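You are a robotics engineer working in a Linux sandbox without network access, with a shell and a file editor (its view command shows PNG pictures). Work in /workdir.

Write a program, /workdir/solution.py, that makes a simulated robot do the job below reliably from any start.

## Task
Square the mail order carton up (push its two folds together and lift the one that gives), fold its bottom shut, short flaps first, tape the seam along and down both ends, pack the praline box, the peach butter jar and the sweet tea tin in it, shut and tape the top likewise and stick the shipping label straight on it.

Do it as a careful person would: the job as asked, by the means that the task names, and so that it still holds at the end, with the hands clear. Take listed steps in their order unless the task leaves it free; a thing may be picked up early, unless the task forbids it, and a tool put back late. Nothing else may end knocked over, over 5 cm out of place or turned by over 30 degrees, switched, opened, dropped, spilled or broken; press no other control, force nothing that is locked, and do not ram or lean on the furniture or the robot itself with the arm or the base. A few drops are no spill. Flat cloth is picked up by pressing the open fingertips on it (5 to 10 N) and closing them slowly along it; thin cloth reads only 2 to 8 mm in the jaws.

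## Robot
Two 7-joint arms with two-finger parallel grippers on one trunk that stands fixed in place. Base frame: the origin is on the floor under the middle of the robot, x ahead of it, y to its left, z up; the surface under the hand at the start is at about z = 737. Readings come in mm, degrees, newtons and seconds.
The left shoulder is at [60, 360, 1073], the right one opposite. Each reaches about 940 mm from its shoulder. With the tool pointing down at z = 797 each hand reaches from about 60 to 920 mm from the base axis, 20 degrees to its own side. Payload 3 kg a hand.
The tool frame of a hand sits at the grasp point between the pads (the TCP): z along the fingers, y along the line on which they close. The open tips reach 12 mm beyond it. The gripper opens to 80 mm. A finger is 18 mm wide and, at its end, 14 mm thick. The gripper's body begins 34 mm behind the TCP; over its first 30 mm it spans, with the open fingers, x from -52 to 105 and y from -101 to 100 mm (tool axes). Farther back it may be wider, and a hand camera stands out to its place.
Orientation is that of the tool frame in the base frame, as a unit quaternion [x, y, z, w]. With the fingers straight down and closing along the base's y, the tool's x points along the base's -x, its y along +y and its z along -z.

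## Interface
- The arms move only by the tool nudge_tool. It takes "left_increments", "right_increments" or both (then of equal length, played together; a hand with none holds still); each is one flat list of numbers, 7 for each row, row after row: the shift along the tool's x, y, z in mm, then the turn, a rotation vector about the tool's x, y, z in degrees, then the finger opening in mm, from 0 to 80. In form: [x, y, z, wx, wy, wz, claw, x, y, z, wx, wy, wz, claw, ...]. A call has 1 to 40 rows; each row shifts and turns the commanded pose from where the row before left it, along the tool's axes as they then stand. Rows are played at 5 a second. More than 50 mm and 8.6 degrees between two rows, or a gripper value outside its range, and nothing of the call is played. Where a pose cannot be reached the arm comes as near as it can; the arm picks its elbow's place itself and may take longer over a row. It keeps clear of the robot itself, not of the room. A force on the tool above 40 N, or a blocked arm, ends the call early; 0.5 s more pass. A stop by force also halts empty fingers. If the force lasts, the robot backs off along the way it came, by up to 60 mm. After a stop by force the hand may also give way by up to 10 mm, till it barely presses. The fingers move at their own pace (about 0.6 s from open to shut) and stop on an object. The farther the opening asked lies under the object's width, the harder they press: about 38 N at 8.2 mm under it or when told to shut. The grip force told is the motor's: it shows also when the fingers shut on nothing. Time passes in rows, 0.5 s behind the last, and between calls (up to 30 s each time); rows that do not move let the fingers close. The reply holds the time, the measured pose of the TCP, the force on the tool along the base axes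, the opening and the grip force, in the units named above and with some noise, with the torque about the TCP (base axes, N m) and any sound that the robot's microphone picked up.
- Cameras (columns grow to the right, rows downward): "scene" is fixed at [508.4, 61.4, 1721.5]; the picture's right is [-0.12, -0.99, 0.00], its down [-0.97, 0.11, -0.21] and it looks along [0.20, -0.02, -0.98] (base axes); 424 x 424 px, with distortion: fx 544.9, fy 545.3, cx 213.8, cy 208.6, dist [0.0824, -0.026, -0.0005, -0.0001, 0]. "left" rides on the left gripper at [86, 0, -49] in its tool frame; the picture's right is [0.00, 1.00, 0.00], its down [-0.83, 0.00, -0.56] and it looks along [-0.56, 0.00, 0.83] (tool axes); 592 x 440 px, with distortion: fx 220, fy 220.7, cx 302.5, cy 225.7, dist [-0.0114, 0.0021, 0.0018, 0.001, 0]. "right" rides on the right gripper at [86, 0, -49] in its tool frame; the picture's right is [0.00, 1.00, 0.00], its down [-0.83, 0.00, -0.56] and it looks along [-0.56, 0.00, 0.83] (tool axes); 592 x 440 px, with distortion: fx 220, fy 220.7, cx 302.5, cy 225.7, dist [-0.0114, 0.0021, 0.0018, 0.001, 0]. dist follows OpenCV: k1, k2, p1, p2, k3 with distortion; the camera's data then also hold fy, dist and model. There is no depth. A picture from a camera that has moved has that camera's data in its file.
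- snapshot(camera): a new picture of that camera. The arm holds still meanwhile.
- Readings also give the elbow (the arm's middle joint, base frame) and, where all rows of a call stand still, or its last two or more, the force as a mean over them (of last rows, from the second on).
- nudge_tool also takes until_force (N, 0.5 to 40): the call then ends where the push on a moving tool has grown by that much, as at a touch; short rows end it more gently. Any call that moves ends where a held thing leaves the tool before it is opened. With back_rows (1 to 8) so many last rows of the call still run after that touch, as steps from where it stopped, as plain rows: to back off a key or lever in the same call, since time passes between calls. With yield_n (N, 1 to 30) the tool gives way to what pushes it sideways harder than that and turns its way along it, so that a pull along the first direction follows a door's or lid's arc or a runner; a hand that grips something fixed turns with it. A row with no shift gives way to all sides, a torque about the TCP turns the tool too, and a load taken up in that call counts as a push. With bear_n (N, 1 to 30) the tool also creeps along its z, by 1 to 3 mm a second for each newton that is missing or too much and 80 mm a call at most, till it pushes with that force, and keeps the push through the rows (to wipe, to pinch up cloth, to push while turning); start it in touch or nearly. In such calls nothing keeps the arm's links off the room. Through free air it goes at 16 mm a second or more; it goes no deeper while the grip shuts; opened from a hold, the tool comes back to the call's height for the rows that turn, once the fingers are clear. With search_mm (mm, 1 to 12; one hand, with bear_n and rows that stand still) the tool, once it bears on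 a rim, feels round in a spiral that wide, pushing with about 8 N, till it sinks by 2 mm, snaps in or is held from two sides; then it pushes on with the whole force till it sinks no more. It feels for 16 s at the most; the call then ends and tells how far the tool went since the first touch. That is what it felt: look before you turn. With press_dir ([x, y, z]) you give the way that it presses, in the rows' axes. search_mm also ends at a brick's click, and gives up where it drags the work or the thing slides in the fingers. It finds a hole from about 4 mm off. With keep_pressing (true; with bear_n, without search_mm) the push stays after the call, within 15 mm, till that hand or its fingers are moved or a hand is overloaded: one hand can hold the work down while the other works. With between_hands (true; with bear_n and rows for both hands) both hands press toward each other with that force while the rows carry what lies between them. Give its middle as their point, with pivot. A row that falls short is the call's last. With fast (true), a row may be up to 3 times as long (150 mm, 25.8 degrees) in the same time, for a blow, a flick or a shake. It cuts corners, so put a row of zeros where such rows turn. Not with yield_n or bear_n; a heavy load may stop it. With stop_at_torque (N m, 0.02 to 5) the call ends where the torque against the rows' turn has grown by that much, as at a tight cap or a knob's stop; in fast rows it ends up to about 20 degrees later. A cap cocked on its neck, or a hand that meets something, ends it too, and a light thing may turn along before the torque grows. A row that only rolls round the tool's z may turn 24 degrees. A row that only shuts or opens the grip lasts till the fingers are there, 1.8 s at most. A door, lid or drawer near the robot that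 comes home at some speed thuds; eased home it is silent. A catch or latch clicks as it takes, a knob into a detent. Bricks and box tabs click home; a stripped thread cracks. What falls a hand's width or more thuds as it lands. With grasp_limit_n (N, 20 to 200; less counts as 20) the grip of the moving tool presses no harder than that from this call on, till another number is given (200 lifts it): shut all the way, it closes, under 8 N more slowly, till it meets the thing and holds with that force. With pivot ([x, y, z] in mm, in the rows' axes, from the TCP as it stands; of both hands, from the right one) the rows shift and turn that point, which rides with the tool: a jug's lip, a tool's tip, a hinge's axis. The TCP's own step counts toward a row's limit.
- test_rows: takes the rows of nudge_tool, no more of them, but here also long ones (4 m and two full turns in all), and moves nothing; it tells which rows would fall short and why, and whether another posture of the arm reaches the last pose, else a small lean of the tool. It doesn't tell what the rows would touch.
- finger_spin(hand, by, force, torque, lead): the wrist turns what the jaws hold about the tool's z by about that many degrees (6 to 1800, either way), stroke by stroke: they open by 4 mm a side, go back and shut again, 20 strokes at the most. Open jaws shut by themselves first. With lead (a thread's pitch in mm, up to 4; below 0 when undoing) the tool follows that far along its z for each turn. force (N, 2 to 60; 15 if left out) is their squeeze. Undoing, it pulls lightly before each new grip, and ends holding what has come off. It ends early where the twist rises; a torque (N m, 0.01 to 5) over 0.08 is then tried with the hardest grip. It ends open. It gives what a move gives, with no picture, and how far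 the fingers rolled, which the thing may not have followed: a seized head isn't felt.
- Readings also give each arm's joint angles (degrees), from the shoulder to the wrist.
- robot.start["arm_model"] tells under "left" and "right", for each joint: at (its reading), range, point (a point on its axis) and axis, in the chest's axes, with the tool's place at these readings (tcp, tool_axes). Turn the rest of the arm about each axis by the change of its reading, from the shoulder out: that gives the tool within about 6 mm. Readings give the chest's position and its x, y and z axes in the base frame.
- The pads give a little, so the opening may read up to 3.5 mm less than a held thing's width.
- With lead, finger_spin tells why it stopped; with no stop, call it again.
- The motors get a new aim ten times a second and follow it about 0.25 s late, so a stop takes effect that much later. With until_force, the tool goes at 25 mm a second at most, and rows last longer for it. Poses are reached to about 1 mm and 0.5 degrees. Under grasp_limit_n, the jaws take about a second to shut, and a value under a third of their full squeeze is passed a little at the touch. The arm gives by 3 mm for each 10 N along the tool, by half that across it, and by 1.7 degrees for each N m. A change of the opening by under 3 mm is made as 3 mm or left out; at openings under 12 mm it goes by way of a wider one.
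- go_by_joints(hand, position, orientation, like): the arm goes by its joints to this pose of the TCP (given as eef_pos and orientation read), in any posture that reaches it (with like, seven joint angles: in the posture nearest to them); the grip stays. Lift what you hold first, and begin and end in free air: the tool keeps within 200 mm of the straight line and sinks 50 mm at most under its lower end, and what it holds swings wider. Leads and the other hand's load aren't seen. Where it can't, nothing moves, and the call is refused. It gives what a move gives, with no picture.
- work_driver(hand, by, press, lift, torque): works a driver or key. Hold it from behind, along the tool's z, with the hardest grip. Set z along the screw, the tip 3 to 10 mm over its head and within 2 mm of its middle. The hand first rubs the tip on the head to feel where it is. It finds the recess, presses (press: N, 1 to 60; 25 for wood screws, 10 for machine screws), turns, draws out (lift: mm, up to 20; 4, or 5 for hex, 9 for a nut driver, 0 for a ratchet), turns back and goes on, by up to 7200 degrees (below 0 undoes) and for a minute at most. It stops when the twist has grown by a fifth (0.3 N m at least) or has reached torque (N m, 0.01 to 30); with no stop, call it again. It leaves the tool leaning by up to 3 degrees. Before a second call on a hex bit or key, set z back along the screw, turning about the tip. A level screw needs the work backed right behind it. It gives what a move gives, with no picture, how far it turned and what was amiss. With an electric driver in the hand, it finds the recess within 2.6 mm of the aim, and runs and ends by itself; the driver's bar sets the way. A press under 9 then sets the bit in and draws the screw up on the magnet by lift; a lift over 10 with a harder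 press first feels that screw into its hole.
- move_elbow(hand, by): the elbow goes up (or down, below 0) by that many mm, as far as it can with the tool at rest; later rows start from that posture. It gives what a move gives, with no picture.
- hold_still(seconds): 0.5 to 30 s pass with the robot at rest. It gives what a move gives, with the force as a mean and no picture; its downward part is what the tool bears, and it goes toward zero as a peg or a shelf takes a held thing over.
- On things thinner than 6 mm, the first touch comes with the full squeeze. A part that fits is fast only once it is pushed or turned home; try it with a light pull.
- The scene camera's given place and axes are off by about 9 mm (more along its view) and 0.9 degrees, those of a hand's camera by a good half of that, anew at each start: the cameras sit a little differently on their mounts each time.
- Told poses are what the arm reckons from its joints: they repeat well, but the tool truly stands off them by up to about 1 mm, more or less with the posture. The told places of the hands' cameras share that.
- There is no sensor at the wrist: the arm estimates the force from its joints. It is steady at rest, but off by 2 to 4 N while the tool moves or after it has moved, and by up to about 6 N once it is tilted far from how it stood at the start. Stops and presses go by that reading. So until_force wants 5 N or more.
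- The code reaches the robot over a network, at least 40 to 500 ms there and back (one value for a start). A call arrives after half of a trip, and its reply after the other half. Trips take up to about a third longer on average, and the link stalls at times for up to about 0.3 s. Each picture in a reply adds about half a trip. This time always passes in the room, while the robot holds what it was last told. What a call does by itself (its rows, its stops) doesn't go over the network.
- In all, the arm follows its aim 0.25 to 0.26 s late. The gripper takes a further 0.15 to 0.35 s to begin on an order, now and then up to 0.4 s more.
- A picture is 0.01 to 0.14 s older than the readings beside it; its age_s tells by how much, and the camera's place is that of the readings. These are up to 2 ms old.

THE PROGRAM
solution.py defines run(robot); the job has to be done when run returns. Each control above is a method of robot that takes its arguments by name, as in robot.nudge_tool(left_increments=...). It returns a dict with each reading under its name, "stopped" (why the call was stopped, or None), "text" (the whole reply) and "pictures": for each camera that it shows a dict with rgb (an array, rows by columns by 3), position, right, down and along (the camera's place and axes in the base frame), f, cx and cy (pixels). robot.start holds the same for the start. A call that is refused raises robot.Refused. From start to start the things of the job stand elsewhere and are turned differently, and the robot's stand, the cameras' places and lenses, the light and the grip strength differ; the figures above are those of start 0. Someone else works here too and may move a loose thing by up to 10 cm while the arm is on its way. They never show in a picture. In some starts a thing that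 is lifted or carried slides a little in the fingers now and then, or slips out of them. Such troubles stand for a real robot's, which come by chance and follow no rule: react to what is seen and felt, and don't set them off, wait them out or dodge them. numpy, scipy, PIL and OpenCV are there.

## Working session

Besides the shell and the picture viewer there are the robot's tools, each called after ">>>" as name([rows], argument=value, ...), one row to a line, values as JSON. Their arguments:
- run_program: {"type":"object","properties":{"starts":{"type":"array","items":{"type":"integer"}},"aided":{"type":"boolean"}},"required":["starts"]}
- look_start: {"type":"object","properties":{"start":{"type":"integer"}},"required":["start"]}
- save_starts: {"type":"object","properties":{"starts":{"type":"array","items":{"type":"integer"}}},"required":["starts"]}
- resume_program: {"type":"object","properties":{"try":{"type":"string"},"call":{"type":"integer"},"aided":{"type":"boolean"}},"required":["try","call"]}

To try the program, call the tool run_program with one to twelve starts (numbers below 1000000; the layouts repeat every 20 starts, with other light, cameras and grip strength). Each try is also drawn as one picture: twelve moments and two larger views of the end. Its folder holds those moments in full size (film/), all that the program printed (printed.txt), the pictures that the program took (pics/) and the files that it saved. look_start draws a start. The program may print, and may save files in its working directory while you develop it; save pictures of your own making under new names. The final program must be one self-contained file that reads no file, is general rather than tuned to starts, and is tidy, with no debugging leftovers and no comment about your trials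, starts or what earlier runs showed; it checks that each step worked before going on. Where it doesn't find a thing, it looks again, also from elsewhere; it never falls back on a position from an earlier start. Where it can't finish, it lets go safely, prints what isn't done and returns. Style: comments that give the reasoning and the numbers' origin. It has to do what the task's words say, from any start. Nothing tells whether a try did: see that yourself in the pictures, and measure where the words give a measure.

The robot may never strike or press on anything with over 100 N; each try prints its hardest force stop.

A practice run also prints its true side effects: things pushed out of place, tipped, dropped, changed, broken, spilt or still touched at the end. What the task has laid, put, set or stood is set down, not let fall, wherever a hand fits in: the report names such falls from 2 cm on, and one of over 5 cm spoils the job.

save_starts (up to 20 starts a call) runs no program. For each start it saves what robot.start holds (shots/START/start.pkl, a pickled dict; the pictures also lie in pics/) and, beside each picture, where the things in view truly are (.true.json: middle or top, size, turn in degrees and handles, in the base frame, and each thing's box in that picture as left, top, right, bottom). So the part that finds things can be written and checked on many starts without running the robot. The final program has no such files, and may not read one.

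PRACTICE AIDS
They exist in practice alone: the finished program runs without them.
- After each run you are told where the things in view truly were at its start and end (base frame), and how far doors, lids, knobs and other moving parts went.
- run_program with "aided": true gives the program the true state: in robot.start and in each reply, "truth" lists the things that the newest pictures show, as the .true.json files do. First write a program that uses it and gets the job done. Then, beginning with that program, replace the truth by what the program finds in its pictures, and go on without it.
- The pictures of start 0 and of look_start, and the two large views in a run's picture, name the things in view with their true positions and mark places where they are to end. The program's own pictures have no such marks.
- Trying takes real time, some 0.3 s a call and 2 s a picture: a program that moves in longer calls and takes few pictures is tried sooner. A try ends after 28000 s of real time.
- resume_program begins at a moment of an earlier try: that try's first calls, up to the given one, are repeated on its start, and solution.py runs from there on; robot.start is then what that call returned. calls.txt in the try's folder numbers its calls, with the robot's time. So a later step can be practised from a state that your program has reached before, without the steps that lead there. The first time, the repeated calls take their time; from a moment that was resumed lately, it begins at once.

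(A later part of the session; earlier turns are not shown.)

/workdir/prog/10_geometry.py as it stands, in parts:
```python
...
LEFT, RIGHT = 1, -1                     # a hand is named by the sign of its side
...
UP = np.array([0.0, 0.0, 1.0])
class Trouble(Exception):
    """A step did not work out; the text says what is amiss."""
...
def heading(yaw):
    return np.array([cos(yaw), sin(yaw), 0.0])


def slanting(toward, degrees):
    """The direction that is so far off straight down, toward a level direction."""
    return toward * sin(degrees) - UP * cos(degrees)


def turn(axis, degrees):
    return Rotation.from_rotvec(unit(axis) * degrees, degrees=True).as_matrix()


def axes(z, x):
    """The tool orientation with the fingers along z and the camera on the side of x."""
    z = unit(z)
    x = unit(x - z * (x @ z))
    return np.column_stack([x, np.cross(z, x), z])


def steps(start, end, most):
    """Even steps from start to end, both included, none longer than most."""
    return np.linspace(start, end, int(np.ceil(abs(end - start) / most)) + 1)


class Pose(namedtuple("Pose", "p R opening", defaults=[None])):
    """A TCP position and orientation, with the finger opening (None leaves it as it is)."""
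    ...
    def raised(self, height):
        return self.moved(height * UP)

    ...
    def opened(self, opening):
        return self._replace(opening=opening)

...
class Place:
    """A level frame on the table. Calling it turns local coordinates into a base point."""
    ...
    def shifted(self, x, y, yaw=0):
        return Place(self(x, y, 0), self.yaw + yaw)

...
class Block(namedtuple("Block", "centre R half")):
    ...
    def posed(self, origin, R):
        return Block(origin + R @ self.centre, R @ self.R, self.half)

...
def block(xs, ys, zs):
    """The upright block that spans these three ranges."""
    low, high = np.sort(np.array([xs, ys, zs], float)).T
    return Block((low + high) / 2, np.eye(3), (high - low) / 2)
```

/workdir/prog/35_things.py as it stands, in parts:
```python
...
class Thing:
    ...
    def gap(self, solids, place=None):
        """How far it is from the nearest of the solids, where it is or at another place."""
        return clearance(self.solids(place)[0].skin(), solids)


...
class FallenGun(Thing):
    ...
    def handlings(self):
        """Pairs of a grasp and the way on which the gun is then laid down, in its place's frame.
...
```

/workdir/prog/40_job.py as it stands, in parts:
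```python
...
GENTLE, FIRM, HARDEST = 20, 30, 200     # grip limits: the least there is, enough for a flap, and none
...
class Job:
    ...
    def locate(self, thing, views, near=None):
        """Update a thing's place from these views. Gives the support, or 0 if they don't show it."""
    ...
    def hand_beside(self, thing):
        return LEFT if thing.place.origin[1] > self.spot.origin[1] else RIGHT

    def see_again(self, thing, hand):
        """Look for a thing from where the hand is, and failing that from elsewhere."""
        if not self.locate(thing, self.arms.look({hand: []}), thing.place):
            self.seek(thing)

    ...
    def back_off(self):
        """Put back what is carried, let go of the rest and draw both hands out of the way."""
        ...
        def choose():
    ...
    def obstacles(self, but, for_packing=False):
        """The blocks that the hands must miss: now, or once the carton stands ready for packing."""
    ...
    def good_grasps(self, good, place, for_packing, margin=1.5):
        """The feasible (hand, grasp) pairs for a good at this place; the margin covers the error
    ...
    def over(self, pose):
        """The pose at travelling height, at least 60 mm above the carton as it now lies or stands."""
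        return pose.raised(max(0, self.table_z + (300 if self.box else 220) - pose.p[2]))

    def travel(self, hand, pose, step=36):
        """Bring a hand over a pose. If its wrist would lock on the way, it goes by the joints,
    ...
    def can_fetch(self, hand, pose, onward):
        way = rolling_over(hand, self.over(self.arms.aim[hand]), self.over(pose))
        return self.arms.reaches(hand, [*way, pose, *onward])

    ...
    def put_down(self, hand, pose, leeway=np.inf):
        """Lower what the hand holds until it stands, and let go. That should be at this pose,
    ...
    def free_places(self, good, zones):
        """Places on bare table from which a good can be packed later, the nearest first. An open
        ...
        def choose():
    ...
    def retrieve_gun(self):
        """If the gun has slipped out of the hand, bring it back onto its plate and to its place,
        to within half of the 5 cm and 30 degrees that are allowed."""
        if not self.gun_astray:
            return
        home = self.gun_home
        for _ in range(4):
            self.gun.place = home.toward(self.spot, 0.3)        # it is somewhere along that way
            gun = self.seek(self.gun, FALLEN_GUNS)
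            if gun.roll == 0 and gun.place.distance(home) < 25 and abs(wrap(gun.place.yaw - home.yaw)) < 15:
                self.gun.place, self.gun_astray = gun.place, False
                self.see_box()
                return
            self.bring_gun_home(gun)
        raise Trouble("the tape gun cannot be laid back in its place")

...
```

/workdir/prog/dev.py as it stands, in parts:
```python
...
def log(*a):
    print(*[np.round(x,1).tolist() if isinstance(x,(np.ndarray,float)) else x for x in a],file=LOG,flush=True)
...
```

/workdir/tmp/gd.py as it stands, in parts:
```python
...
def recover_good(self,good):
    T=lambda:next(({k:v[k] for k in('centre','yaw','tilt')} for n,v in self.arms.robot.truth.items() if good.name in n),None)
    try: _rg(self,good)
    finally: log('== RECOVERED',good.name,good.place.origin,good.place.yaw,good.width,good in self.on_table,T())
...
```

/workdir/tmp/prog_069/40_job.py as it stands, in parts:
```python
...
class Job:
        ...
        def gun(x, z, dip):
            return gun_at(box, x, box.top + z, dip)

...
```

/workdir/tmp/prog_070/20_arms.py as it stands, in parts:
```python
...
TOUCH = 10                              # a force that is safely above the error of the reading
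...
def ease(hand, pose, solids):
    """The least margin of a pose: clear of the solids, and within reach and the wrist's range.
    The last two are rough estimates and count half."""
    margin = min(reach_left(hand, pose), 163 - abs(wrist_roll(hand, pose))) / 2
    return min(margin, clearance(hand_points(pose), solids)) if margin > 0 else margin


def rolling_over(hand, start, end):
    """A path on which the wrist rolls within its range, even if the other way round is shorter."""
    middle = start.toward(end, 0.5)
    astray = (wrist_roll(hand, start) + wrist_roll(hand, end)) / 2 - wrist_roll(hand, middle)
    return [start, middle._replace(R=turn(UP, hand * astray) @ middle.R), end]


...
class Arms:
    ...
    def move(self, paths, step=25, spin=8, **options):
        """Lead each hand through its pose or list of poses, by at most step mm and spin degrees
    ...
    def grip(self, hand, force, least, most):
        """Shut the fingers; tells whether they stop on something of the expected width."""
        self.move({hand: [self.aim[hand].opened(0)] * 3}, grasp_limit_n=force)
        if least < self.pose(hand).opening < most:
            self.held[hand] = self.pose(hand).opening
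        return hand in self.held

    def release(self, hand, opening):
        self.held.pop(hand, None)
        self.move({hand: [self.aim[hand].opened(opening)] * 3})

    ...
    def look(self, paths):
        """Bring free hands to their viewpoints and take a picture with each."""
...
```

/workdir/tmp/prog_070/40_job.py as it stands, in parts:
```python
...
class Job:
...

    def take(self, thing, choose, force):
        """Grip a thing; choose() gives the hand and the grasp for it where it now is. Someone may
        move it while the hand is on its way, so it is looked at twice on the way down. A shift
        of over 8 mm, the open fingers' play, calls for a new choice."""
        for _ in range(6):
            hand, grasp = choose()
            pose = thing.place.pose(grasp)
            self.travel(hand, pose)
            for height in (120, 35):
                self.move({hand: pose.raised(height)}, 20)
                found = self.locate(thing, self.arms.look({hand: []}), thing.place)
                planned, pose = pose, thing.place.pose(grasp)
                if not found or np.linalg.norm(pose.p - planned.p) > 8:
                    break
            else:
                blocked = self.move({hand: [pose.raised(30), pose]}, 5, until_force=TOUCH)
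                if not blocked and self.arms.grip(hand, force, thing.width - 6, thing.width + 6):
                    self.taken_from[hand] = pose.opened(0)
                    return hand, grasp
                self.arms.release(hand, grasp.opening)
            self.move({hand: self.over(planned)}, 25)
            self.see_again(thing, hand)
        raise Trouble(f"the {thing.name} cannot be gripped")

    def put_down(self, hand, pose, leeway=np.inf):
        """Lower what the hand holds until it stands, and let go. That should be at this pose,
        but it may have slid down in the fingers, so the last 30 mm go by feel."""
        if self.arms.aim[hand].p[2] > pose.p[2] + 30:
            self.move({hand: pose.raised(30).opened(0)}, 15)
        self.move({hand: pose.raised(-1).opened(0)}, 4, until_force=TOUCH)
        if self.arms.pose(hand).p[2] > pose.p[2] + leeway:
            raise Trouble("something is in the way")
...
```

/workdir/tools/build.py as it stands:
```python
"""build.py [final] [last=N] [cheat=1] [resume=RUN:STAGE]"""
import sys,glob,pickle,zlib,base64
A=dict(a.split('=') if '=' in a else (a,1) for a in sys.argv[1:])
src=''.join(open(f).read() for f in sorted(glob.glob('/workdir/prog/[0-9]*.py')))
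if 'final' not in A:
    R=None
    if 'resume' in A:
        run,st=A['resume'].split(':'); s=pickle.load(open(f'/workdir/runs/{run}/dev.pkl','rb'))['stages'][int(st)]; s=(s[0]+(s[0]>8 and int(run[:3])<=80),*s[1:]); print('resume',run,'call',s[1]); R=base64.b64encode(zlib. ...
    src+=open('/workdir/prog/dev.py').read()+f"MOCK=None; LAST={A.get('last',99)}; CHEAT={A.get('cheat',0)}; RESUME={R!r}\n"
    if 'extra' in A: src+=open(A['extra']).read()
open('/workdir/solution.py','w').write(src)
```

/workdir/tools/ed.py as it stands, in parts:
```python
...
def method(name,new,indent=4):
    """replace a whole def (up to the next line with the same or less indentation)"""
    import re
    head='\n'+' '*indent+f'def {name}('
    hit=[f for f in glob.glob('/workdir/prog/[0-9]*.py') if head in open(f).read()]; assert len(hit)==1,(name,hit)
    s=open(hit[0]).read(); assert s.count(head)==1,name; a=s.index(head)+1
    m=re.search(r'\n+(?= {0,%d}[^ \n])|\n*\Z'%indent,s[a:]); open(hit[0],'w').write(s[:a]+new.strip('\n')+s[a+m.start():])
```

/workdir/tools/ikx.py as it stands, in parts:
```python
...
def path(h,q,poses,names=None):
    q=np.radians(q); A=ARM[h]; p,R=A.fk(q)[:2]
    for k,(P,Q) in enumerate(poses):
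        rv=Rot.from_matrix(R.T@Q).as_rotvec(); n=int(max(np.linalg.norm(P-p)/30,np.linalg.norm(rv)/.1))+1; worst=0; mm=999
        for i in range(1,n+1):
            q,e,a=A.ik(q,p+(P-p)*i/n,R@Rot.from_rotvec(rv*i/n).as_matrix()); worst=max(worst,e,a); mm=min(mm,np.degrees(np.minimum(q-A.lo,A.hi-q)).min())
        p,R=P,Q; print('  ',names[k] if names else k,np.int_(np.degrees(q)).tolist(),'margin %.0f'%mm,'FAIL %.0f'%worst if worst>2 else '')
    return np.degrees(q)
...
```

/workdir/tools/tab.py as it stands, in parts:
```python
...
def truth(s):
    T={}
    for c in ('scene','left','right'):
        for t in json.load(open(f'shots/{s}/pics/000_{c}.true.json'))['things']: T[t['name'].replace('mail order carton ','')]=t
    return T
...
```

>>> run_program(starts=[200,204,205], aided=true)

```text
start 200: the program ran to its end; ended at 348 s after 243 calls; force stops 0; side effects: none; picture: runs/084_start200/film.png
truly, at the start (base frame, mm): praline box middle [664.0, 274.0, 767.0], turned -36.0 degrees; mail order carton inside top [691.0, 16.0, 821.0], turned -108.0 degrees; peach butter jar middle [596.0, -358.0, 780.0], turned -73.0 degrees; sweet tea tin middle [669.0, 162.0, 781.0], turned 84.0 degrees; shipping label middle [783.0, 249.0, 822.0], turned -105.0 degrees; mail order carton back bottom flap middle [609.0, -105.0, 758.0], turned to 0.0 degrees (shut 90.0, open 0.0); mail order carton right bottom flap middle [604.0, -135.0, 751.0], turned to -0.0 degrees (shut 90.0, open 0.0); mail order carton back wall middle [691.0, -131.0, 758.0], turned to 178.0 degrees (shut 90.0, open 0.0); mail order carton front bottom flap middle [651.0, 28.0, 749.0], turned to 0.0 degrees (shut 90.0, open 0.0); mail order carton left bottom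 flap middle [664.0, 56.0, 755.0], turned to 0.0 degrees (shut 90.0, open 0.0); mail order carton back top flap middle [774.0, -157.0, 758.0], turned to 0.0 degrees (shut 90.0, open 0.0); mail order carton left wall middle [743.0, 31.0, 755.0], turned to 2.0 degrees (shut 90.0, open 0.0); mail order carton front top flap middle [816.0, -24.0, 749.0], turned to 0.0 degrees (shut 90.0, open 0.0); mail order carton left top flap middle [821.0, 6.0, 755.0], turned to 0.0 degrees (shut 90.0, open 0.0); red tape gun middle [757.0, -391.0, 776.0], turned 30.0 degrees
truly, at the end (base frame, mm): mail order carton middle [734.0, 2.0, 749.0], turned -108.0 degrees; praline box middle [664.0, 267.0, 767.0], turned -5.0 degrees; mail order carton inside top [691.0, 16.0, 821.0], turned -108.0 degrees; sweet tea tin middle [657.0, 361.0, 781.0], turned 83.0 degrees; shipping label middle [783.0, 249.0, 822.0], turned -105.0 degrees; mail order carton right bottom flap middle [604.0, -135.0, 751.0], turned to -0.0 degrees (shut 90.0, open 0.0); mail order carton back bottom flap middle [609.0, -105.0, 758.0], turned to 0.0 degrees (shut 90.0, open 0.0); mail order carton right wall middle [682.0, -160.0, 751.0], turned to 2.0 degrees (shut 90.0, open 0.0); mail order carton back wall middle [691.0, -131.0, 758.0], turned to 178.0 degrees (shut 90.0, open 0.0); mail order carton left bottom flap middle [664.0, 56.0, 755.0], turned to 0.0 degrees (shut 90.0, open 0.0); label feeder middle [813.0, 241.0, 785.0], turned -105.0 degrees; mail order carton right top flap middle [761.0, -185.0, 751.0], turned to -0.0 degrees (shut 90.0, open 0.0); mail order carton front bottom flap middle [651.0, 28.0, 749.0], turned to 0.0 degrees (shut 90.0, open 0.0); red tape gun middle [757.0, -391.0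, 776.0], turned 30.0 degrees; mail order carton back top flap middle [774.0, -157.0, 758.0], turned to 0.0 degrees (shut 90.0, open 0.0); mail order carton left wall middle [743.0, 31.0, 755.0], turned to 2.0 degrees (shut 90.0, open 0.0)
truly, parts that move: mail order carton back bottom flap turns from 90 (shut) to 0 (open) degrees: 0 at the start, 0 to 0 on the way, 0 at the end; mail order carton right bottom flap turns from 90 (shut) to 0 (open) degrees: -0 at the start, -0 to -0 on the way, -0 at the end; mail order carton back wall turns from 90 (shut) to 0 (open) degrees: 178 at the start, 178 to 178 on the way, 178 at the end; mail order carton front bottom flap turns from 90 (shut) to 0 (open) degrees: 0 at the start, 0 to 0 on the way, 0 at the end; mail order carton left bottom flap turns from 90 (shut) to 0 (open) degrees: 0 at the start, 0 to 0 on the way, 0 at the end; mail order carton back top flap turns from 90 (shut) to 0 (open) degrees: 0 at the start, 0 to 0 on the way, 0 at the end; mail order carton left wall turns from 90 (shut) to 0 (open) degrees: 2 at the start, 2 to 2 on the way, 2 at the end; mail order carton front top flap turns from 90 (shut) to 0 (open) degrees: 0 at the start, 0 to 0 on the way, 0 at the end

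start 204: the program ran to its end; ended at 469 s after 289 calls; force stops 0; side effects: none; picture: runs/084_start204/film.png
truly, at the start (base frame, mm): mail order carton middle [676.0, 11.0, 735.0], turned -72.0 degrees; praline box middle [616.0, 284.0, 753.0], turned 143.0 degrees; mail order carton inside top [634.0, -3.0, 806.0], turned -72.0 degrees; peach butter jar middle [633.0, -285.0, 766.0], turned -60.0 degrees; sweet tea tin middle [613.0, 180.0, 766.0], turned -162.0 degrees; shipping label middle [749.0, 266.0, 808.0], turned -74.0 degrees; label feeder middle [779.0, 274.0, 770.0], turned -74.0 degrees; mail order carton back bottom flap middle [637.0, -149.0, 744.0], turned to 0.0 degrees (shut 90.0, open 0.0); mail order carton right bottom flap middle [650.0, -176.0, 737.0], turned to -0.0 degrees (shut 90.0, open 0.0); mail order carton back wall middle [719.0, -123.0, 744.0], turned to 178.0 degrees (shut 90.0, open 0.0); mail order carton left wall middle [667.0, 39.0, 741.0], turned to 2.0 degrees (shut 90.0, open 0.0); mail order carton right wall middle [728.0, -151.0, 737.0], turned to 2.0 degrees (shut 90.0, open 0.0); mail order carton left bottom flap middle [589.0, 14.0, 741.0], turned to 0.0 degrees (shut 90.0, open 0.0); mail order carton left top flap middle [745.0, 64.0, 741.0], turned to 0.0 degrees (shut 90.0, open 0.0); mail order carton front bottom flap middle [594.0, -16.0, 735.0], turned to 0.0 degrees (shut 90.0, open 0.0); mail order carton back top flap middle [801.0, -96.0, 744.0], turned to 0.0 degrees (shut 90.0, open 0.0)
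truly, at the end (base frame, mm): mail order carton middle [676.0, 11.0, 735.0], turned -72.0 degrees; praline box middle [597.0, 279.0, 753.0], turned 173.0 degrees; mail order carton inside top [634.0, -3.0, 806.0], turned -72.0 degrees; peach butter jar middle [819.0, -281.0, 766.0], turned -67.0 degrees; sweet tea tin middle [563.0, 394.0, 766.0], turned -139.0 degrees; shipping label middle [749.0, 266.0, 808.0], turned -74.0 degrees; mail order carton back bottom flap middle [637.0, -149.0, 744.0], turned to 0.0 degrees (shut 90.0, open 0.0); mail order carton right bottom flap middle [650.0, -176.0, 737.0], turned to -0.0 degrees (shut 90.0, open 0.0); mail order carton left bottom flap middle [589.0, 14.0, 741.0], turned to 0.0 degrees (shut 90.0, open 0.0); mail order carton left wall middle [667.0, 39.0, 741.0], turned to 2.0 degrees (shut 90.0, open 0.0); mail order carton back wall middle [719.0, -123.0, 744.0], turned to 178.0 degrees (shut 90.0, open 0.0); mail order carton right wall middle [728.0, -151.0, 737.0], turned to 2.0 degrees (shut 90.0, open 0.0); label feeder middle [779.0, 274.0, 770.0], turned -74.0 degrees; mail order carton front bottom flap middle [594.0, -16.0, 735.0], turned to 0.0 degrees (shut 90.0, open 0.0); red tape gun middle [744.0, -413.0, 762.0], turned 9.0 degrees; mail order carton left top flap middle [745.0, 64.0, 741.0], turned to 0.0 degrees (shut 90.0, open 0.0)
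truly, parts that move: mail order carton back bottom flap turns from 90 (shut) to 0 (open) degrees: 0 at the start, 0 to 0 on the way, 0 at the end; mail order carton right bottom flap turns from 90 (shut) to 0 (open) degrees: -0 at the start, -0 to -0 on the way, -0 at the end; mail order carton back wall turns from 90 (shut) to 0 (open) degrees: 178 at the start, 178 to 178 on the way, 178 at the end; mail order carton left wall turns from 90 (shut) to 0 (open) degrees: 2 at the start, 2 to 2 on the way, 2 at the end; mail order carton right wall turns from 90 (shut) to 0 (open) degrees: 2 at the start, 2 to 2 on the way, 2 at the end; mail order carton left bottom flap turns from 90 (shut) to 0 (open) degrees: 0 at the start, 0 to 0 on the way, 0 at the end; mail order carton left top flap turns from 90 (shut) to 0 (open) degrees: 0 at the start, 0 to 0 on the way, 0 at the end; mail order carton front bottom flap turns from 90 (shut) to 0 (open) degrees: 0 at the start, 0 to 0 on the way, 0 at the end
Trying to make room for the carton: it has slipped out of the left hand.

start 205: the program ran to its end; ended at 460 s after 309 calls; force stops 0; side effects: none; picture: runs/084_start205/film.png
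truly, at the start (base frame, mm): mail order carton middle [658.0, 35.0, 750.0], turned -88.0 degrees; praline box middle [711.0, 241.0, 768.0], turned -26.0 degrees; mail order carton inside top [614.0, 33.0, 822.0], turned -88.0 degrees; peach butter jar middle [675.0, -259.0, 781.0], turned -88.0 degrees; sweet tea tin middle [605.0, 257.0, 782.0], turned 162.0 degrees; shipping label middle [815.0, 241.0, 823.0], turned -84.0 degrees; mail order carton back bottom flap middle [578.0, -108.0, 759.0], turned to 0.0 degrees (shut 90.0, open 0.0); mail order carton back wall middle [664.0, -105.0, 759.0], turned to 178.0 degrees (shut 90.0, open 0.0); mail order carton front bottom flap middle [572.0, 32.0, 750.0], turned to 0.0 degrees (shut 90.0, open 0.0); mail order carton back top flap middle [750.0, -101.0, 759.0], turned to 0.0 degrees (shut 90.0, open 0.0); mail order carton left bottom flap middle [574.0, 62.0, 756.0], turned to 0.0 degrees (shut 90.0, open 0.0); red tape gun middle [730.0, -347.0, 777.0], turned 14.0 degrees; mail order carton left wall middle [657.0, 65.0, 756.0], turned to 2.0 degrees (shut 90.0, open 0.0); mail order carton front top flap middle [744.0, 39.0, 750.0], turned to 0.0 degrees (shut 90.0, open 0.0); mail order carton left top flap middle [739.0, 69.0, 756.0], turned to 0.0 degrees (shut 90.0, open 0.0)
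truly, at the end (base frame, mm): mail order carton middle [658.0, 35.0, 750.0], turned -88.0 degrees; praline box middle [667.0, 346.0, 768.0], turned -25.0 degrees; mail order carton inside top [614.0, 33.0, 822.0], turned -88.0 degrees; peach butter jar middle [602.0, -526.0, 774.0], turned -36.0 degrees; sweet tea tin middle [650.0, 270.0, 782.0], turned 164.0 degrees; shipping label middle [815.0, 241.0, 823.0], turned -84.0 degrees; mail order carton right bottom flap middle [583.0, -138.0, 752.0], turned to -0.0 degrees (shut 90.0, open 0.0); mail order carton back bottom flap middle [578.0, -108.0, 759.0], turned to 0.0 degrees (shut 90.0, open 0.0); mail order carton right wall middle [665.0, -135.0, 752.0], turned to 2.0 degrees (shut 90.0, open 0.0); mail order carton back wall middle [664.0, -105.0, 759.0], turned to 178.0 degrees (shut 90.0, open 0.0); mail order carton left bottom flap middle [574.0, 62.0, 756.0], turned to 0.0 degrees (shut 90.0, open 0.0); red tape gun middle [730.0, -347.0, 777.0], turned 14.0 degrees; mail order carton left wall middle [657.0, 65.0, 756.0], turned to 2.0 degrees (shut 90.0, open 0.0); mail order carton front bottom flap middle [572.0, 32.0, 750.0], turned to 0.0 degrees (shut 90.0, open 0.0); mail order carton right top flap middle [747.0, -131.0, 752.0], turned to -0.0 degrees (shut 90.0, open 0.0); mail order carton back top flap middle [750.0, -101.0, 759.0], turned to 0.0 degrees (shut 90.0, open 0.0)
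truly, parts that move: mail order carton back bottom flap turns from 90 (shut) to 0 (open) degrees: 0 at the start, 0 to 0 on the way, 0 at the end; mail order carton back wall turns from 90 (shut) to 0 (open) degrees: 178 at the start, 178 to 178 on the way, 178 at the end; mail order carton front bottom flap turns from 90 (shut) to 0 (open) degrees: 0 at the start, 0 to 0 on the way, 0 at the end; mail order carton back top flap turns from 90 (shut) to 0 (open) degrees: 0 at the start, 0 to 0 on the way, 0 at the end; mail order carton left bottom flap turns from 90 (shut) to 0 (open) degrees: 0 at the start, 0 to 0 on the way, 0 at the end; mail order carton left wall turns from 90 (shut) to 0 (open) degrees: 2 at the start, 2 to 2 on the way, 2 at the end; mail order carton front top flap turns from 90 (shut) to 0 (open) degrees: 0 at the start, 0 to 0 on the way, 0 at the end; mail order carton left top flap turns from 90 (shut) to 0 (open) degrees: 0 at the start, 0 to 0 on the way, 0 at the end
```

```bash
cd /workdir && for s in 200 204 205; do echo "--- $s"; grep -E "^== |FIT (shape|tin|jar)" runs/084_start$s/log.txt | sed -n '/practise/,$p' | cut -c1-200 ; done
```

```text
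--- 200
== STAGE 2 practise call 80
== DROPPED sweet tea tin way 173 {'centre': [658.0, 361.0, 781.0], 'yaw': 82.0, 'tilt': 0}
  FIT tin [20, 21, 22] [657.2, 360.8, 747.2] 82.1 s0.58 err[0.3, -0.8] -0.1 tilt0 0.8s
  FIT shape [20, 21, 22] [656.0, 351.7, 747.2] 82.5 s0.29  1.8s
== RECOVERED {'centre': [658.0, 361.0, 781.0], 'yaw': 82.0, 'tilt': 0}
== DROPPED peach butter jar way -95 {'centre': [568.0, -482.0, 773.0], 'yaw': -14.0, 'tilt': 90}
  FIT jar [24, 25, 26] [783.3, -361.7, 747.2] 0.4 s0.34 err[-216.1, -118.8] -14.4 tilt90 0.2s
  FIT shape [24, 25, 26] [568.2, -481.2, 747.2] 256.7 s0.33  1.3s
  FIT shape [27] [566.6, -479.8, 747.2] 259.9 s0.27  0.3s
  FIT shape [28] [561.4, -472.7, 747.2] 168.3 s0.30  0.3s
  FIT shape [29] [562.8, -471.0, 747.2] 163.0 s0.25  0.3s
  FIT shape [30] [560.8, -471.7, 747.2] 165.3 s0.30  0.3s
  FIT shape [31] [562.4, -471.6, 747.2] 166.2 s0.26  0.3s
  FIT shape [32] [561.2, -472.7, 747.2] 167.0 s0.27  0.3s
  FIT shape [33, 34, 35] [568.4, -481.2, 747.2] 255.7 s0.42  1.3s
  FIT shape [36] [566.6, -482.1, 747.2] 257.6 s0.26  0.3s
  FIT shape [37] [561.0, -471.9, 747.2] 166.4 s0.30  0.3s
  FIT shape [38] [656.5, -436.6, 747.2] 286.9 s0.27  0.3s
  FIT shape [39] [566.3, -481.5, 747.2] 256.6 s0.29  0.3s
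  FIT shape [40] [566.2, -482.0, 747.2] 257.3 s0.27  0.3s
  FIT shape [41] [561.3, -472.8, 747.2] 167.6 s0.29  0.3s
== TROUBLE Trouble('the peach butter jar cannot be gripped') ['practise', 'recover_good', 'stand_up', 'take'] {'centre': [568.0, -482.0, 773.0], 'yaw': -14.0, 'tilt': 90}
== DROPPED sweet tea tin way -8 {'centre': [699.0, 356.0, 781.0], 'yaw': 82.0, 'tilt': 0}
  FIT tin [43, 44, 45] [698.8, 355.3, 747.2] 82.6 s0.60 err[0.7, -0.1] -0.6 tilt0 0.8s
  FIT shape [43, 44, 45] [707.9, 353.3, 747.2] 171.3 s0.28  1.8s
== RECOVERED {'centre': [699.0, 356.0, 781.0], 'yaw': 82.0, 'tilt': 0}
== DROPPED sweet tea tin way 173 {'centre': [657.0, 361.0, 781.0], 'yaw': 83.0, 'tilt': 0}
  FIT tin [47, 48, 49] [656.6, 361.0, 747.2] 82.3 s0.58 err[0.1, -0.4] 0.7 tilt0 0.8s
  FIT shape [47, 48, 49] [655.4, 351.7, 747.2] 82.2 s0.28  1.9s
== RECOVERED {'centre': [657.0, 361.0, 781.0], 'yaw': 83.0, 'tilt': 0}
== FAILED KeyboardInterrupt() ['attempt:2278', 'g:2412', 'practise:2451']
--- 204
== STAGE 2 practise call 163
== DROPPED sweet tea tin way 132 {'centre': [624.0, 390.0, 766.0], 'yaw': -138.0, 'tilt': 0}
  FIT tin [41, 42, 43] [624.5, 389.9, 732.9] 41.2 s0.54 err[-0.3, 0.4] 0.8 tilt0 0.8s
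  FIT shape [41, 42, 43] [629.0, 385.4, 732.9] 221.3 s0.26  1.9s
== RECOVERED {'centre': [624.0, 390.0, 766.0], 'yaw': -138.0, 'tilt': 0}
== DROPPED peach butter jar way -4 {'centre': [814.0, -277.0, 766.0], 'yaw': -65.0, 'tilt': 0}
  FIT jar [45, 46, 47] [813.8, -277.2, 732.9] 1.5 s0.75 err[0.2, 0.2] 23.5 tilt0 0.2s
  FIT shape [45, 46, 47] [814.8, -277.8, 732.9] 26.9 s0.19  1.5s
== RECOVERED {'centre': [814.0, -277.0, 766.0], 'yaw': -65.0, 'tilt': 0}
== DROPPED sweet tea tin way 131 {'centre': [594.0, 424.0, 766.0], 'yaw': -139.0, 'tilt': 0}
  FIT tin [49, 50, 51] [594.9, 423.8, 732.9] 41.5 s0.53 err[-0.5, 0.7] -0.5 tilt0 0.8s
  FIT shape [49, 50, 51] [599.4, 419.1, 732.9] 220.9 s0.27  1.9s
== RECOVERED {'centre': [594.0, 424.0, 766.0], 'yaw': -139.0, 'tilt': 0}
== DROPPED peach butter jar way -42 {'centre': [816.0, -278.0, 766.0], 'yaw': -64.0, 'tilt': 0}
  FIT jar [53, 54, 55] [815.7, -278.4, 732.9] -1.7 s0.76 err[0.3, 0.4] 27.7 tilt0 0.3s
  FIT shape [53, 54, 55] [815.5, -277.6, 732.9] 30.3 s0.17  1.3s
== RECOVERED {'centre': [816.0, -278.0, 766.0], 'yaw': -64.0, 'tilt': 0}
== DROPPED sweet tea tin way -139 {'centre': [563.0, 394.0, 766.0], 'yaw': -139.0, 'tilt': 0}
  FIT tin [57, 58, 59] [563.0, 393.5, 732.9] 41.6 s0.52 err[0.3, 0.4] -0.6 tilt0 0.8s
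  FIT shape [57, 58, 59] [570.0, 386.2, 732.9] 131.7 s0.33  1.9s
== RECOVERED {'centre': [563.0, 394.0, 766.0], 'yaw': -139.0, 'tilt': 0}
== DROPPED peach butter jar way -42 {'centre': [819.0, -281.0, 766.0], 'yaw': -67.0, 'tilt': 0}
  FIT jar [61, 62, 63] [818.3, -281.1, 732.9] -2.4 s0.78 err[0.7, 0.1] 25.4 tilt0 0.3s
  FIT shape [61, 62, 63] [819.8, -281.0, 732.9] 25.0 s0.18  1.4s
== RECOVERED {'centre': [819.0, -281.0, 766.0], 'yaw': -67.0, 'tilt': 0}
== FAILED KeyboardInterrupt() ['attempt:2278', 'g:2412', 'practise:2451']
--- 205
== STAGE 2 practise call 80
== DROPPED sweet tea tin way -17 {'centre': [651.0, 270.0, 782.0], 'yaw': 163.0, 'tilt': 0}
  FIT tin [20, 21, 22] [651.4, 269.4, 748.3] 72.8 s0.59 err[0.5, 0.6] 0.2 tilt0 0.8s
  FIT shape [20, 21, 22] [679.4, 339.8, 748.3] 333.6 s0.31  1.9s
== RECOVERED {'centre': [651.0, 270.0, 782.0], 'yaw': 163.0, 'tilt': 0}
== DROPPED peach butter jar way -66 {'centre': [637.0, -470.0, 781.0], 'yaw': -86.0, 'tilt': 0}
  FIT jar [24, 25, 26] [637.8, -469.6, 748.3] 0.2 s0.77 err[-0.8, -0.4] 3.8 tilt0 0.2s
  FIT shape [24, 25, 26] [643.0, -459.0, 748.3] 112.7 s0.22  1.3s
== RECOVERED {'centre': [637.0, -470.0, 781.0], 'yaw': -86.0, 'tilt': 0}
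== DROPPED sweet tea tin way 163 {'centre': [609.0, 282.0, 782.0], 'yaw': 163.0, 'tilt': 0}
  FIT tin [28, 29, 30] [609.5, 281.6, 748.3] 73.6 s0.55 err[0.2, 0.6] -0.6 tilt0 0.8s
  FIT shape [28, 29, 30] [646.3, 354.4, 748.3] 156.2 s0.27  1.8s
== RECOVERED {'centre': [609.0, 282.0, 782.0], 'yaw': 163.0, 'tilt': 0}
== DROPPED peach butter jar way -138 {'centre': [602.0, -526.0, 774.0], 'yaw': -36.0, 'tilt': 90}
  FIT jar [32, 33, 34] [758.6, -333.7, 748.3] 0.6 s0.19 err[-158.6, -190.7] -36.6 tilt90 0.3s
  FIT shape [32, 33, 34] [601.6, -525.0, 748.3] 234.9 s0.35  1.4s
  FIT shape [35] [600.4, -526.1, 748.3] 236.8 s0.28  0.3s
  FIT shape [36] [600.8, -526.1, 748.3] 236.0 s0.26  0.3s
  FIT shape [37, 38, 39] [602.0, -525.0, 748.3] 235.5 s0.43  1.3s
  FIT shape [40] [600.6, -526.2, 748.3] 236.4 s0.27  0.3s
  FIT shape [41] [600.6, -525.6, 748.3] 236.4 s0.27  0.3s
  FIT shape [42, 43, 44] [601.9, -524.8, 748.3] 235.7 s0.43  1.4s
  FIT shape [45] [600.6, -526.3, 748.3] 237.0 s0.28  0.3s
  FIT shape [46] [600.4, -526.0, 748.3] 236.6 s0.26  0.3s
  FIT shape [47, 48, 49] [601.8, -524.7, 748.3] 235.8 s0.43  1.4s
  FIT shape [50] [600.8, -526.0, 748.3] 235.9 s0.27  0.3s
  FIT shape [51] [600.6, -526.1, 748.3] 236.4 s0.26  0.3s
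  FIT shape [52, 53, 54] [601.8, -524.9, 748.3] 235.7 s0.44  1.3s
  FIT shape [55] [600.4, -526.1, 748.3] 236.7 s0.26  0.3s
  FIT shape [56] [600.4, -526.3, 748.3] 236.7 s0.25  0.3s
  FIT shape [57, 58, 59] [601.8, -524.8, 748.3] 235.4 s0.42  1.4s
  FIT shape [60] [600.6, -526.0, 748.3] 237.0 s0.27  0.3s
  FIT shape [61] [600.7, -525.8, 748.3] 236.0 s0.27  0.3s
  FIT shape [62, 63, 64] [602.0, -524.6, 748.3] 235.6 s0.43  1.4s
== TROUBLE Trouble('the peach butter jar cannot be gripped') ['practise', 'recover_good', 'stand_up', 'take'] {'centre': [602.0, -526.0, 774.0], 'yaw': -36.0, 'tilt': 90}
== DROPPED sweet tea tin way -16 {'centre': [650.0, 270.0, 782.0], 'yaw': 164.0, 'tilt': 0}
  FIT tin [66, 67, 68] [650.8, 269.6, 748.3] 73.2 s0.56 err[0.1, 0.8] 0.8 tilt0 0.8s
  FIT shape [66, 67, 68] [661.1, 267.3, 748.3] 163.5 s0.36  1.8s
== RECOVERED {'centre': [650.0, 270.0, 782.0], 'yaw': 164.0, 'tilt': 0}
== FAILED KeyboardInterrupt() ['attempt:2278', 'g:2412', 'practise:2451']
```

```bash
cd /workdir && export OMP_NUM_THREADS=1 && sed -n 66,133p prog/35_things.py && python - <<'E'
import sys
sys.path.insert(0,'tools')
from ed import *
method('take','''
    def take(self, thing, choose, force):
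        """Grip a thing; choose() gives the hand and the grasp for it where it now is. Someone may
        move it while the hand is on its way, so it is looked at twice on the way down. A shift
        by more than the open fingers' play of 8 mm calls for a new choice."""
        for _ in range(6):
            hand, grasp = choose()
            pose = thing.place.pose(grasp)
            self.travel(hand, pose)
            for height in (120, 35):
                self.move({hand: pose.raised(height)}, 20)
                found = self.locate(thing, self.arms.look({hand: []}), thing.place)
                planned, pose = pose, thing.place.pose(grasp)
                if not found or np.linalg.norm(pose.p - planned.p) > 8:
                    break
            else:
                if self.close_on(thing, hand, pose, force):
                    return hand, grasp
            self.move({hand: self.over(planned)}, 25)
            self.see_again(thing, hand)
        raise Trouble(f"the {thing.name} cannot be gripped")

    def close_on(self, thing, hand, pose, force):
        """Come down to the pose by feel and grip; tells whether the fingers have the thing."""
        blocked = self.move({hand: [pose.raised(30), pose]}, 5, until_force=TOUCH)
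        if not blocked and self.arms.grip(hand, force, thing.width - 6, thing.width + 6):
            self.taken_from[hand] = pose.opened(0)
            return True
        self.arms.release(hand, pose.opening)
        return False
''')
method('stand_up','''
    def take_fallen(self, thing, hand, pose):
        """Grip a fallen thing where it has just been found. One close view would not tell its stance."""
        self.travel(hand, pose)
        if not self.close_on(thing, hand, pose, GENTLE):
            raise Trouble(f"the fallen {thing.name} cannot be gripped")

    def ways_to_stand_up(self, good, hand):
        """Pairs of poses, with the place where they leave the toppled jar or tin. It is gripped
        14 mm from its top, with the hand slanting over that end; after a quarter turn the hand
        slants the other way."""
        table = block((0, 900), (-1500, 1500), (-40, 0)).posed(self.edge.origin, self.edge.R)
        solids, places = self.obstacles(good) + [table], list(itertools.islice(self.free_places(good, []), 0, 120, 20))
        for slant, camera in itertools.product((45, 60, 30), (180, 0)):
            R = axes(slanting(heading(180), slant), heading(camera))
            start = good.place.pose(Pose(np.array([19, 0, 25]), R, 68))
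            for place, spun in itertools.product(places, (0, 90, -90, 180)):
                end = place.shifted(0, 0, spun).pose(Pose(52 * UP, turn(heading(90), -90) @ R, 68))
                if min(ease(hand, start, solids), ease(hand, end, solids)) > 2:
                    yield start, end, place

    def stand_up(self, good):
        hand = self.hand_beside(good)
        for start, end, place in self.ways_to_stand_up(good, hand):
            swing = rolling_over(hand, start.raised(130).opened(0), end.raised(130).opened(0))
            if self.can_fetch(hand, start, [*swing, end]):
                self.take_fallen(good, hand, start)
                self.move({hand: swing}, 20, 6)
                self.put_down(hand, end)
                good.place = place
                return
        raise Trouble(f"the {good.name} cannot be stood up where it lies")
''')
method('bring_gun_home','''
    def way_home(self, gun):
        """The pose at which the fallen gun can be gripped, and those that lay it in its place."""
        solids = self.obstacles(self.gun)
        for grasp, laying in gun.handlings():
            start, (*way, end) = gun.place.pose(grasp), map(self.gun_home.pose, laying)
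            # If a good stands under the palm, the handle's end is let go that much higher.
            ends = [pose for pose in map(end.raised, steps(0, 60, 4)) if ease(RIGHT, pose, solids) > 2]
            if ends and ease(RIGHT, start, solids + gun.solids()) > 2 and self.can_fetch(RIGHT, start, []):
                return start, [*way, ends[0]]
        raise Trouble("the tape gun has fallen where the hand cannot get at it")

    def bring_gun_home(self, gun):
        start, way = self.way_home(gun)
        self.take_fallen(gun, RIGHT, start)
        if len(way) == 1:               # carried level, it must not swing down
            self.arms.grip(RIGHT, HARDEST, 0, 80)
        lifted = self.arms.aim[RIGHT].raised(340)                           # clear of the table even if it hangs
        self.move({RIGHT: lifted}, 10)
        self.move({RIGHT: lifted._replace(p=self.over(way[0]).p)}, 20)      # away from the carton before it turns
        self.travel(RIGHT, way[0], 20)
        self.move({RIGHT: [*way[:-1], way[-1].raised(20)]}, 10, 5)
        self.put_down(RIGHT, way[-1])
        self.move({RIGHT: self.over(way[0]).opened(80)})
''')
E
cat > tmp/h2.py <<'E'
def practise(self):
    spy=self.arms.robot; rng=np.random.default_rng(int(self.spot.origin[0]*1000)+spy.n)
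    T=lambda good:next(({k:v[k] for k in('centre','yaw','tilt')} for n,v in spy.truth.items() if good.name in n),None)
    bad=set()
    for good in (self.tin,self.jar,self.praline,self.tin,self.jar,self.tin,self.jar,self.tin):
        if good in bad: continue
        solids=self.obstacles(good); gs=self.good_grasps(good,good.place,True)
        for _ in range(300):
            hand,grasp=gs[rng.integers(len(gs))]; pl=Place(self.spot(rng.uniform(-30,120),hand*rng.uniform(250,450),0),rng.uniform(0,360)); p=pl.pose(grasp)
            ax=p.R[:,1] if good is not self.praline else pl.ex
            end=Pose(p.p+(0 if good is not self.praline else 75)*UP,turn(ax,rng.choice([1,-1])*(48 if good is not self.praline else 62))@p.R,80)
            if good.gap(solids,pl)>35 and ease(hand,end,solids)>5 and self.can_fetch(hand,end,[]): break
        else: log('== NO PUSH',good.name); continue
        try:
            self.take(good,lambda:(hand,grasp),GENTLE); self.travel(hand,end.opened(0)); self.move({hand:end.opened(0)},15); self.taken_from.clear(); self.arms.release(hand,80); self.move({hand:self.over(end)}); self.arms.look({hand:[]}); good.place=pl
            log('== DROPPED',good.name,T(good))
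            self.recover_good(good); log('== RECOVERED',T(good),good.width)
        except Exception as e:
            log('== TROUBLE',repr(e),[x.name for x in traceback.extract_tb(e.__traceback__)],T(good)); bad.add(good); self.back_off()
    raise KeyboardInterrupt
STEPS=STEPS[:2]+(('practise',practise),)
E
python tools/build.py extra=tmp/h2.py
```

```text
            for x, radius in ((-31, 22), (10, 23), (22, 21.5), (32, 21.5))]
    whole = figure(rims + [[(-31, y, 24), (10, y, 24)] for y in (-24, 24)], [block((-31, 32), (-17, 17), (0, 41))])
    shape = Shape([rectangle(-32, 10, -24, 24, 24), rectangle(22, 32, -21.5, 21.5, 24)], np.arange(0, 360, 10),
                  [(gold, patch(24, 30, -16, 16, 38))], whole, sectors=12)
    return Thing("peach butter jar", shape, [standing(66, 50, 50)], width=45, least_support=0.28)


def tape_gun():
    """It lies on its side: x runs from the handle over the roll to the roller."""
    shape = Shape([circle(37.3, 9.1, 53.6, 53.8), circle(37.3, 9.1, 53.6, 37.5), circle(142.3, -50.8, 54.8, 11.8),
                   rectangle(-150, -24, -27, -7, 45)], np.arange(-90, 91, 2),
                  [(red, patch(-145, -30, -24, -10, 40)), (red, patch(15, 60, -14, 32, 53))])
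    bodies = [block((-17, 91), (-45, 63), (0, 58)), block((-153, -17), (-28, -6), (0, 47)),
              block((91, 155), (-63, -20), (0, 58))]       # roll, handle, nose
    return Thing("tape gun", shape, bodies, width=22, least_support=0.4)


class FallenGun(Thing):
    """The tape gun as it may lie after a fall: rolled about its handle, and pitched until the
    handle's end is on the table. It is sought by the upper face of its red handle."""

    def __init__(self, roll, pitch):
        handle, plate = block((-150, -24), (-27, -7), (11, 45)), block((-38, 90), (-35, 21), (0, 3))
        rims = [circle(x, y, z, radius) for z in (5, 54)
                for x, y, radius in ((37.3, 9.1, 53.8), (37.3, 9.1, 37.5), (142.3, -50.8, 11.8))]
        rims.append([(-38, -33, 0), (-38, 22, 0), (66, 21, 0), (145, -50, 0), (100, -46, 0), (-38, -33, 0)])
        whole = figure(handle.edges() + rims, [handle, plate, block((-1, 75), (-29, 47), (5, 54))])
        self.roll, self.R = roll, turn(heading(90), -pitch) @ turn(heading(0), roll)
        self.lift = -(whole.points @ self.R[2]).min() * UP
        upper = np.array(sorted(handle.edges(), key=lambda edge: -edge[:, 1:].sum(0) @ self.R[2, 1:])[:4])
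        upper = self.lift + upper @ self.R.T
        shape = Shape(upper, np.arange(0, 360, 3), [(red, upper.mean((0, 1)) + patch(-55, 55, -8, 8, 0))],
                      whole.posed(self.lift, self.R), sectors=4)
        super().__init__("tape gun", shape, [body.posed(self.lift, self.R) for body in (tape_gun().bodies[0], plate)],
                         width=34 if roll % 180 else 22, least_support=0.3)

    def handlings(self):
        """Pairs of a grasp and the way on which the gun is then laid down, in its place's frame.

        Held at the front of its handle, it is carried as it lies. Held loosely at the handle's
        end, it swings nose down (270 mm long), and is drawn back and down onto its nose: the
        other way up if it was upside down. If it stood on edge, it is then leant by 40 degrees,
        which is all that the palm allows, and settles on its plate."""
        def hand(point, pitch, lean, camera):
            R = turn(heading(0), lean) @ axes(slanting(heading(0), pitch), heading(camera))
            return Pose(np.array(point), R, 0)

        edgewise, flip = round(sin(self.roll)), 180 * (self.roll == 180)
        for x, lean, pitch, camera in itertools.product((-120, -35, -55) if self.roll else (-35, -120),
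                                                        (0, 12, -12), (15, 30, 0), (180, 0)):
            middle = self.lift + self.R @ [x, -17, 28]
            grasp = hand(middle, pitch, lean, camera).opened(self.width + 20)
            higher = max(0, 3 - hand_points(grasp)[:, 2].min())         # keeps the hand off the table
            way = [hand(middle, pitch, 0, camera).raised(higher)]
            if x == -120:
                y = -17 - 35 * edgewise
                way = [hand([x, y, 370], 15, 0, camera + flip), hand([x + 130, y, 370], 40, 0, camera + flip),
                       hand([x + 130, y, 272], 40, 0, camera + flip), hand([x - 30, y, 200], 30, 0, camera + flip),
                       hand([x - 10, y, 52 if edgewise else 28], 0, -40 * edgewise, camera + flip)]
            if higher < TIP:
                yield grasp.raised(higher), way


# On its plate, on its roller, on the open side of the roll, and on its back.
FALLEN_GUNS = FallenGun(0, 0), FallenGun(90, 7), FallenGun(180, 4), FallenGun(-90, 21.5)
ROLLER = np.array([142.3, -50.8, 29.0])     # the roller's axle in the middle of the tape, in the gun's frame
```

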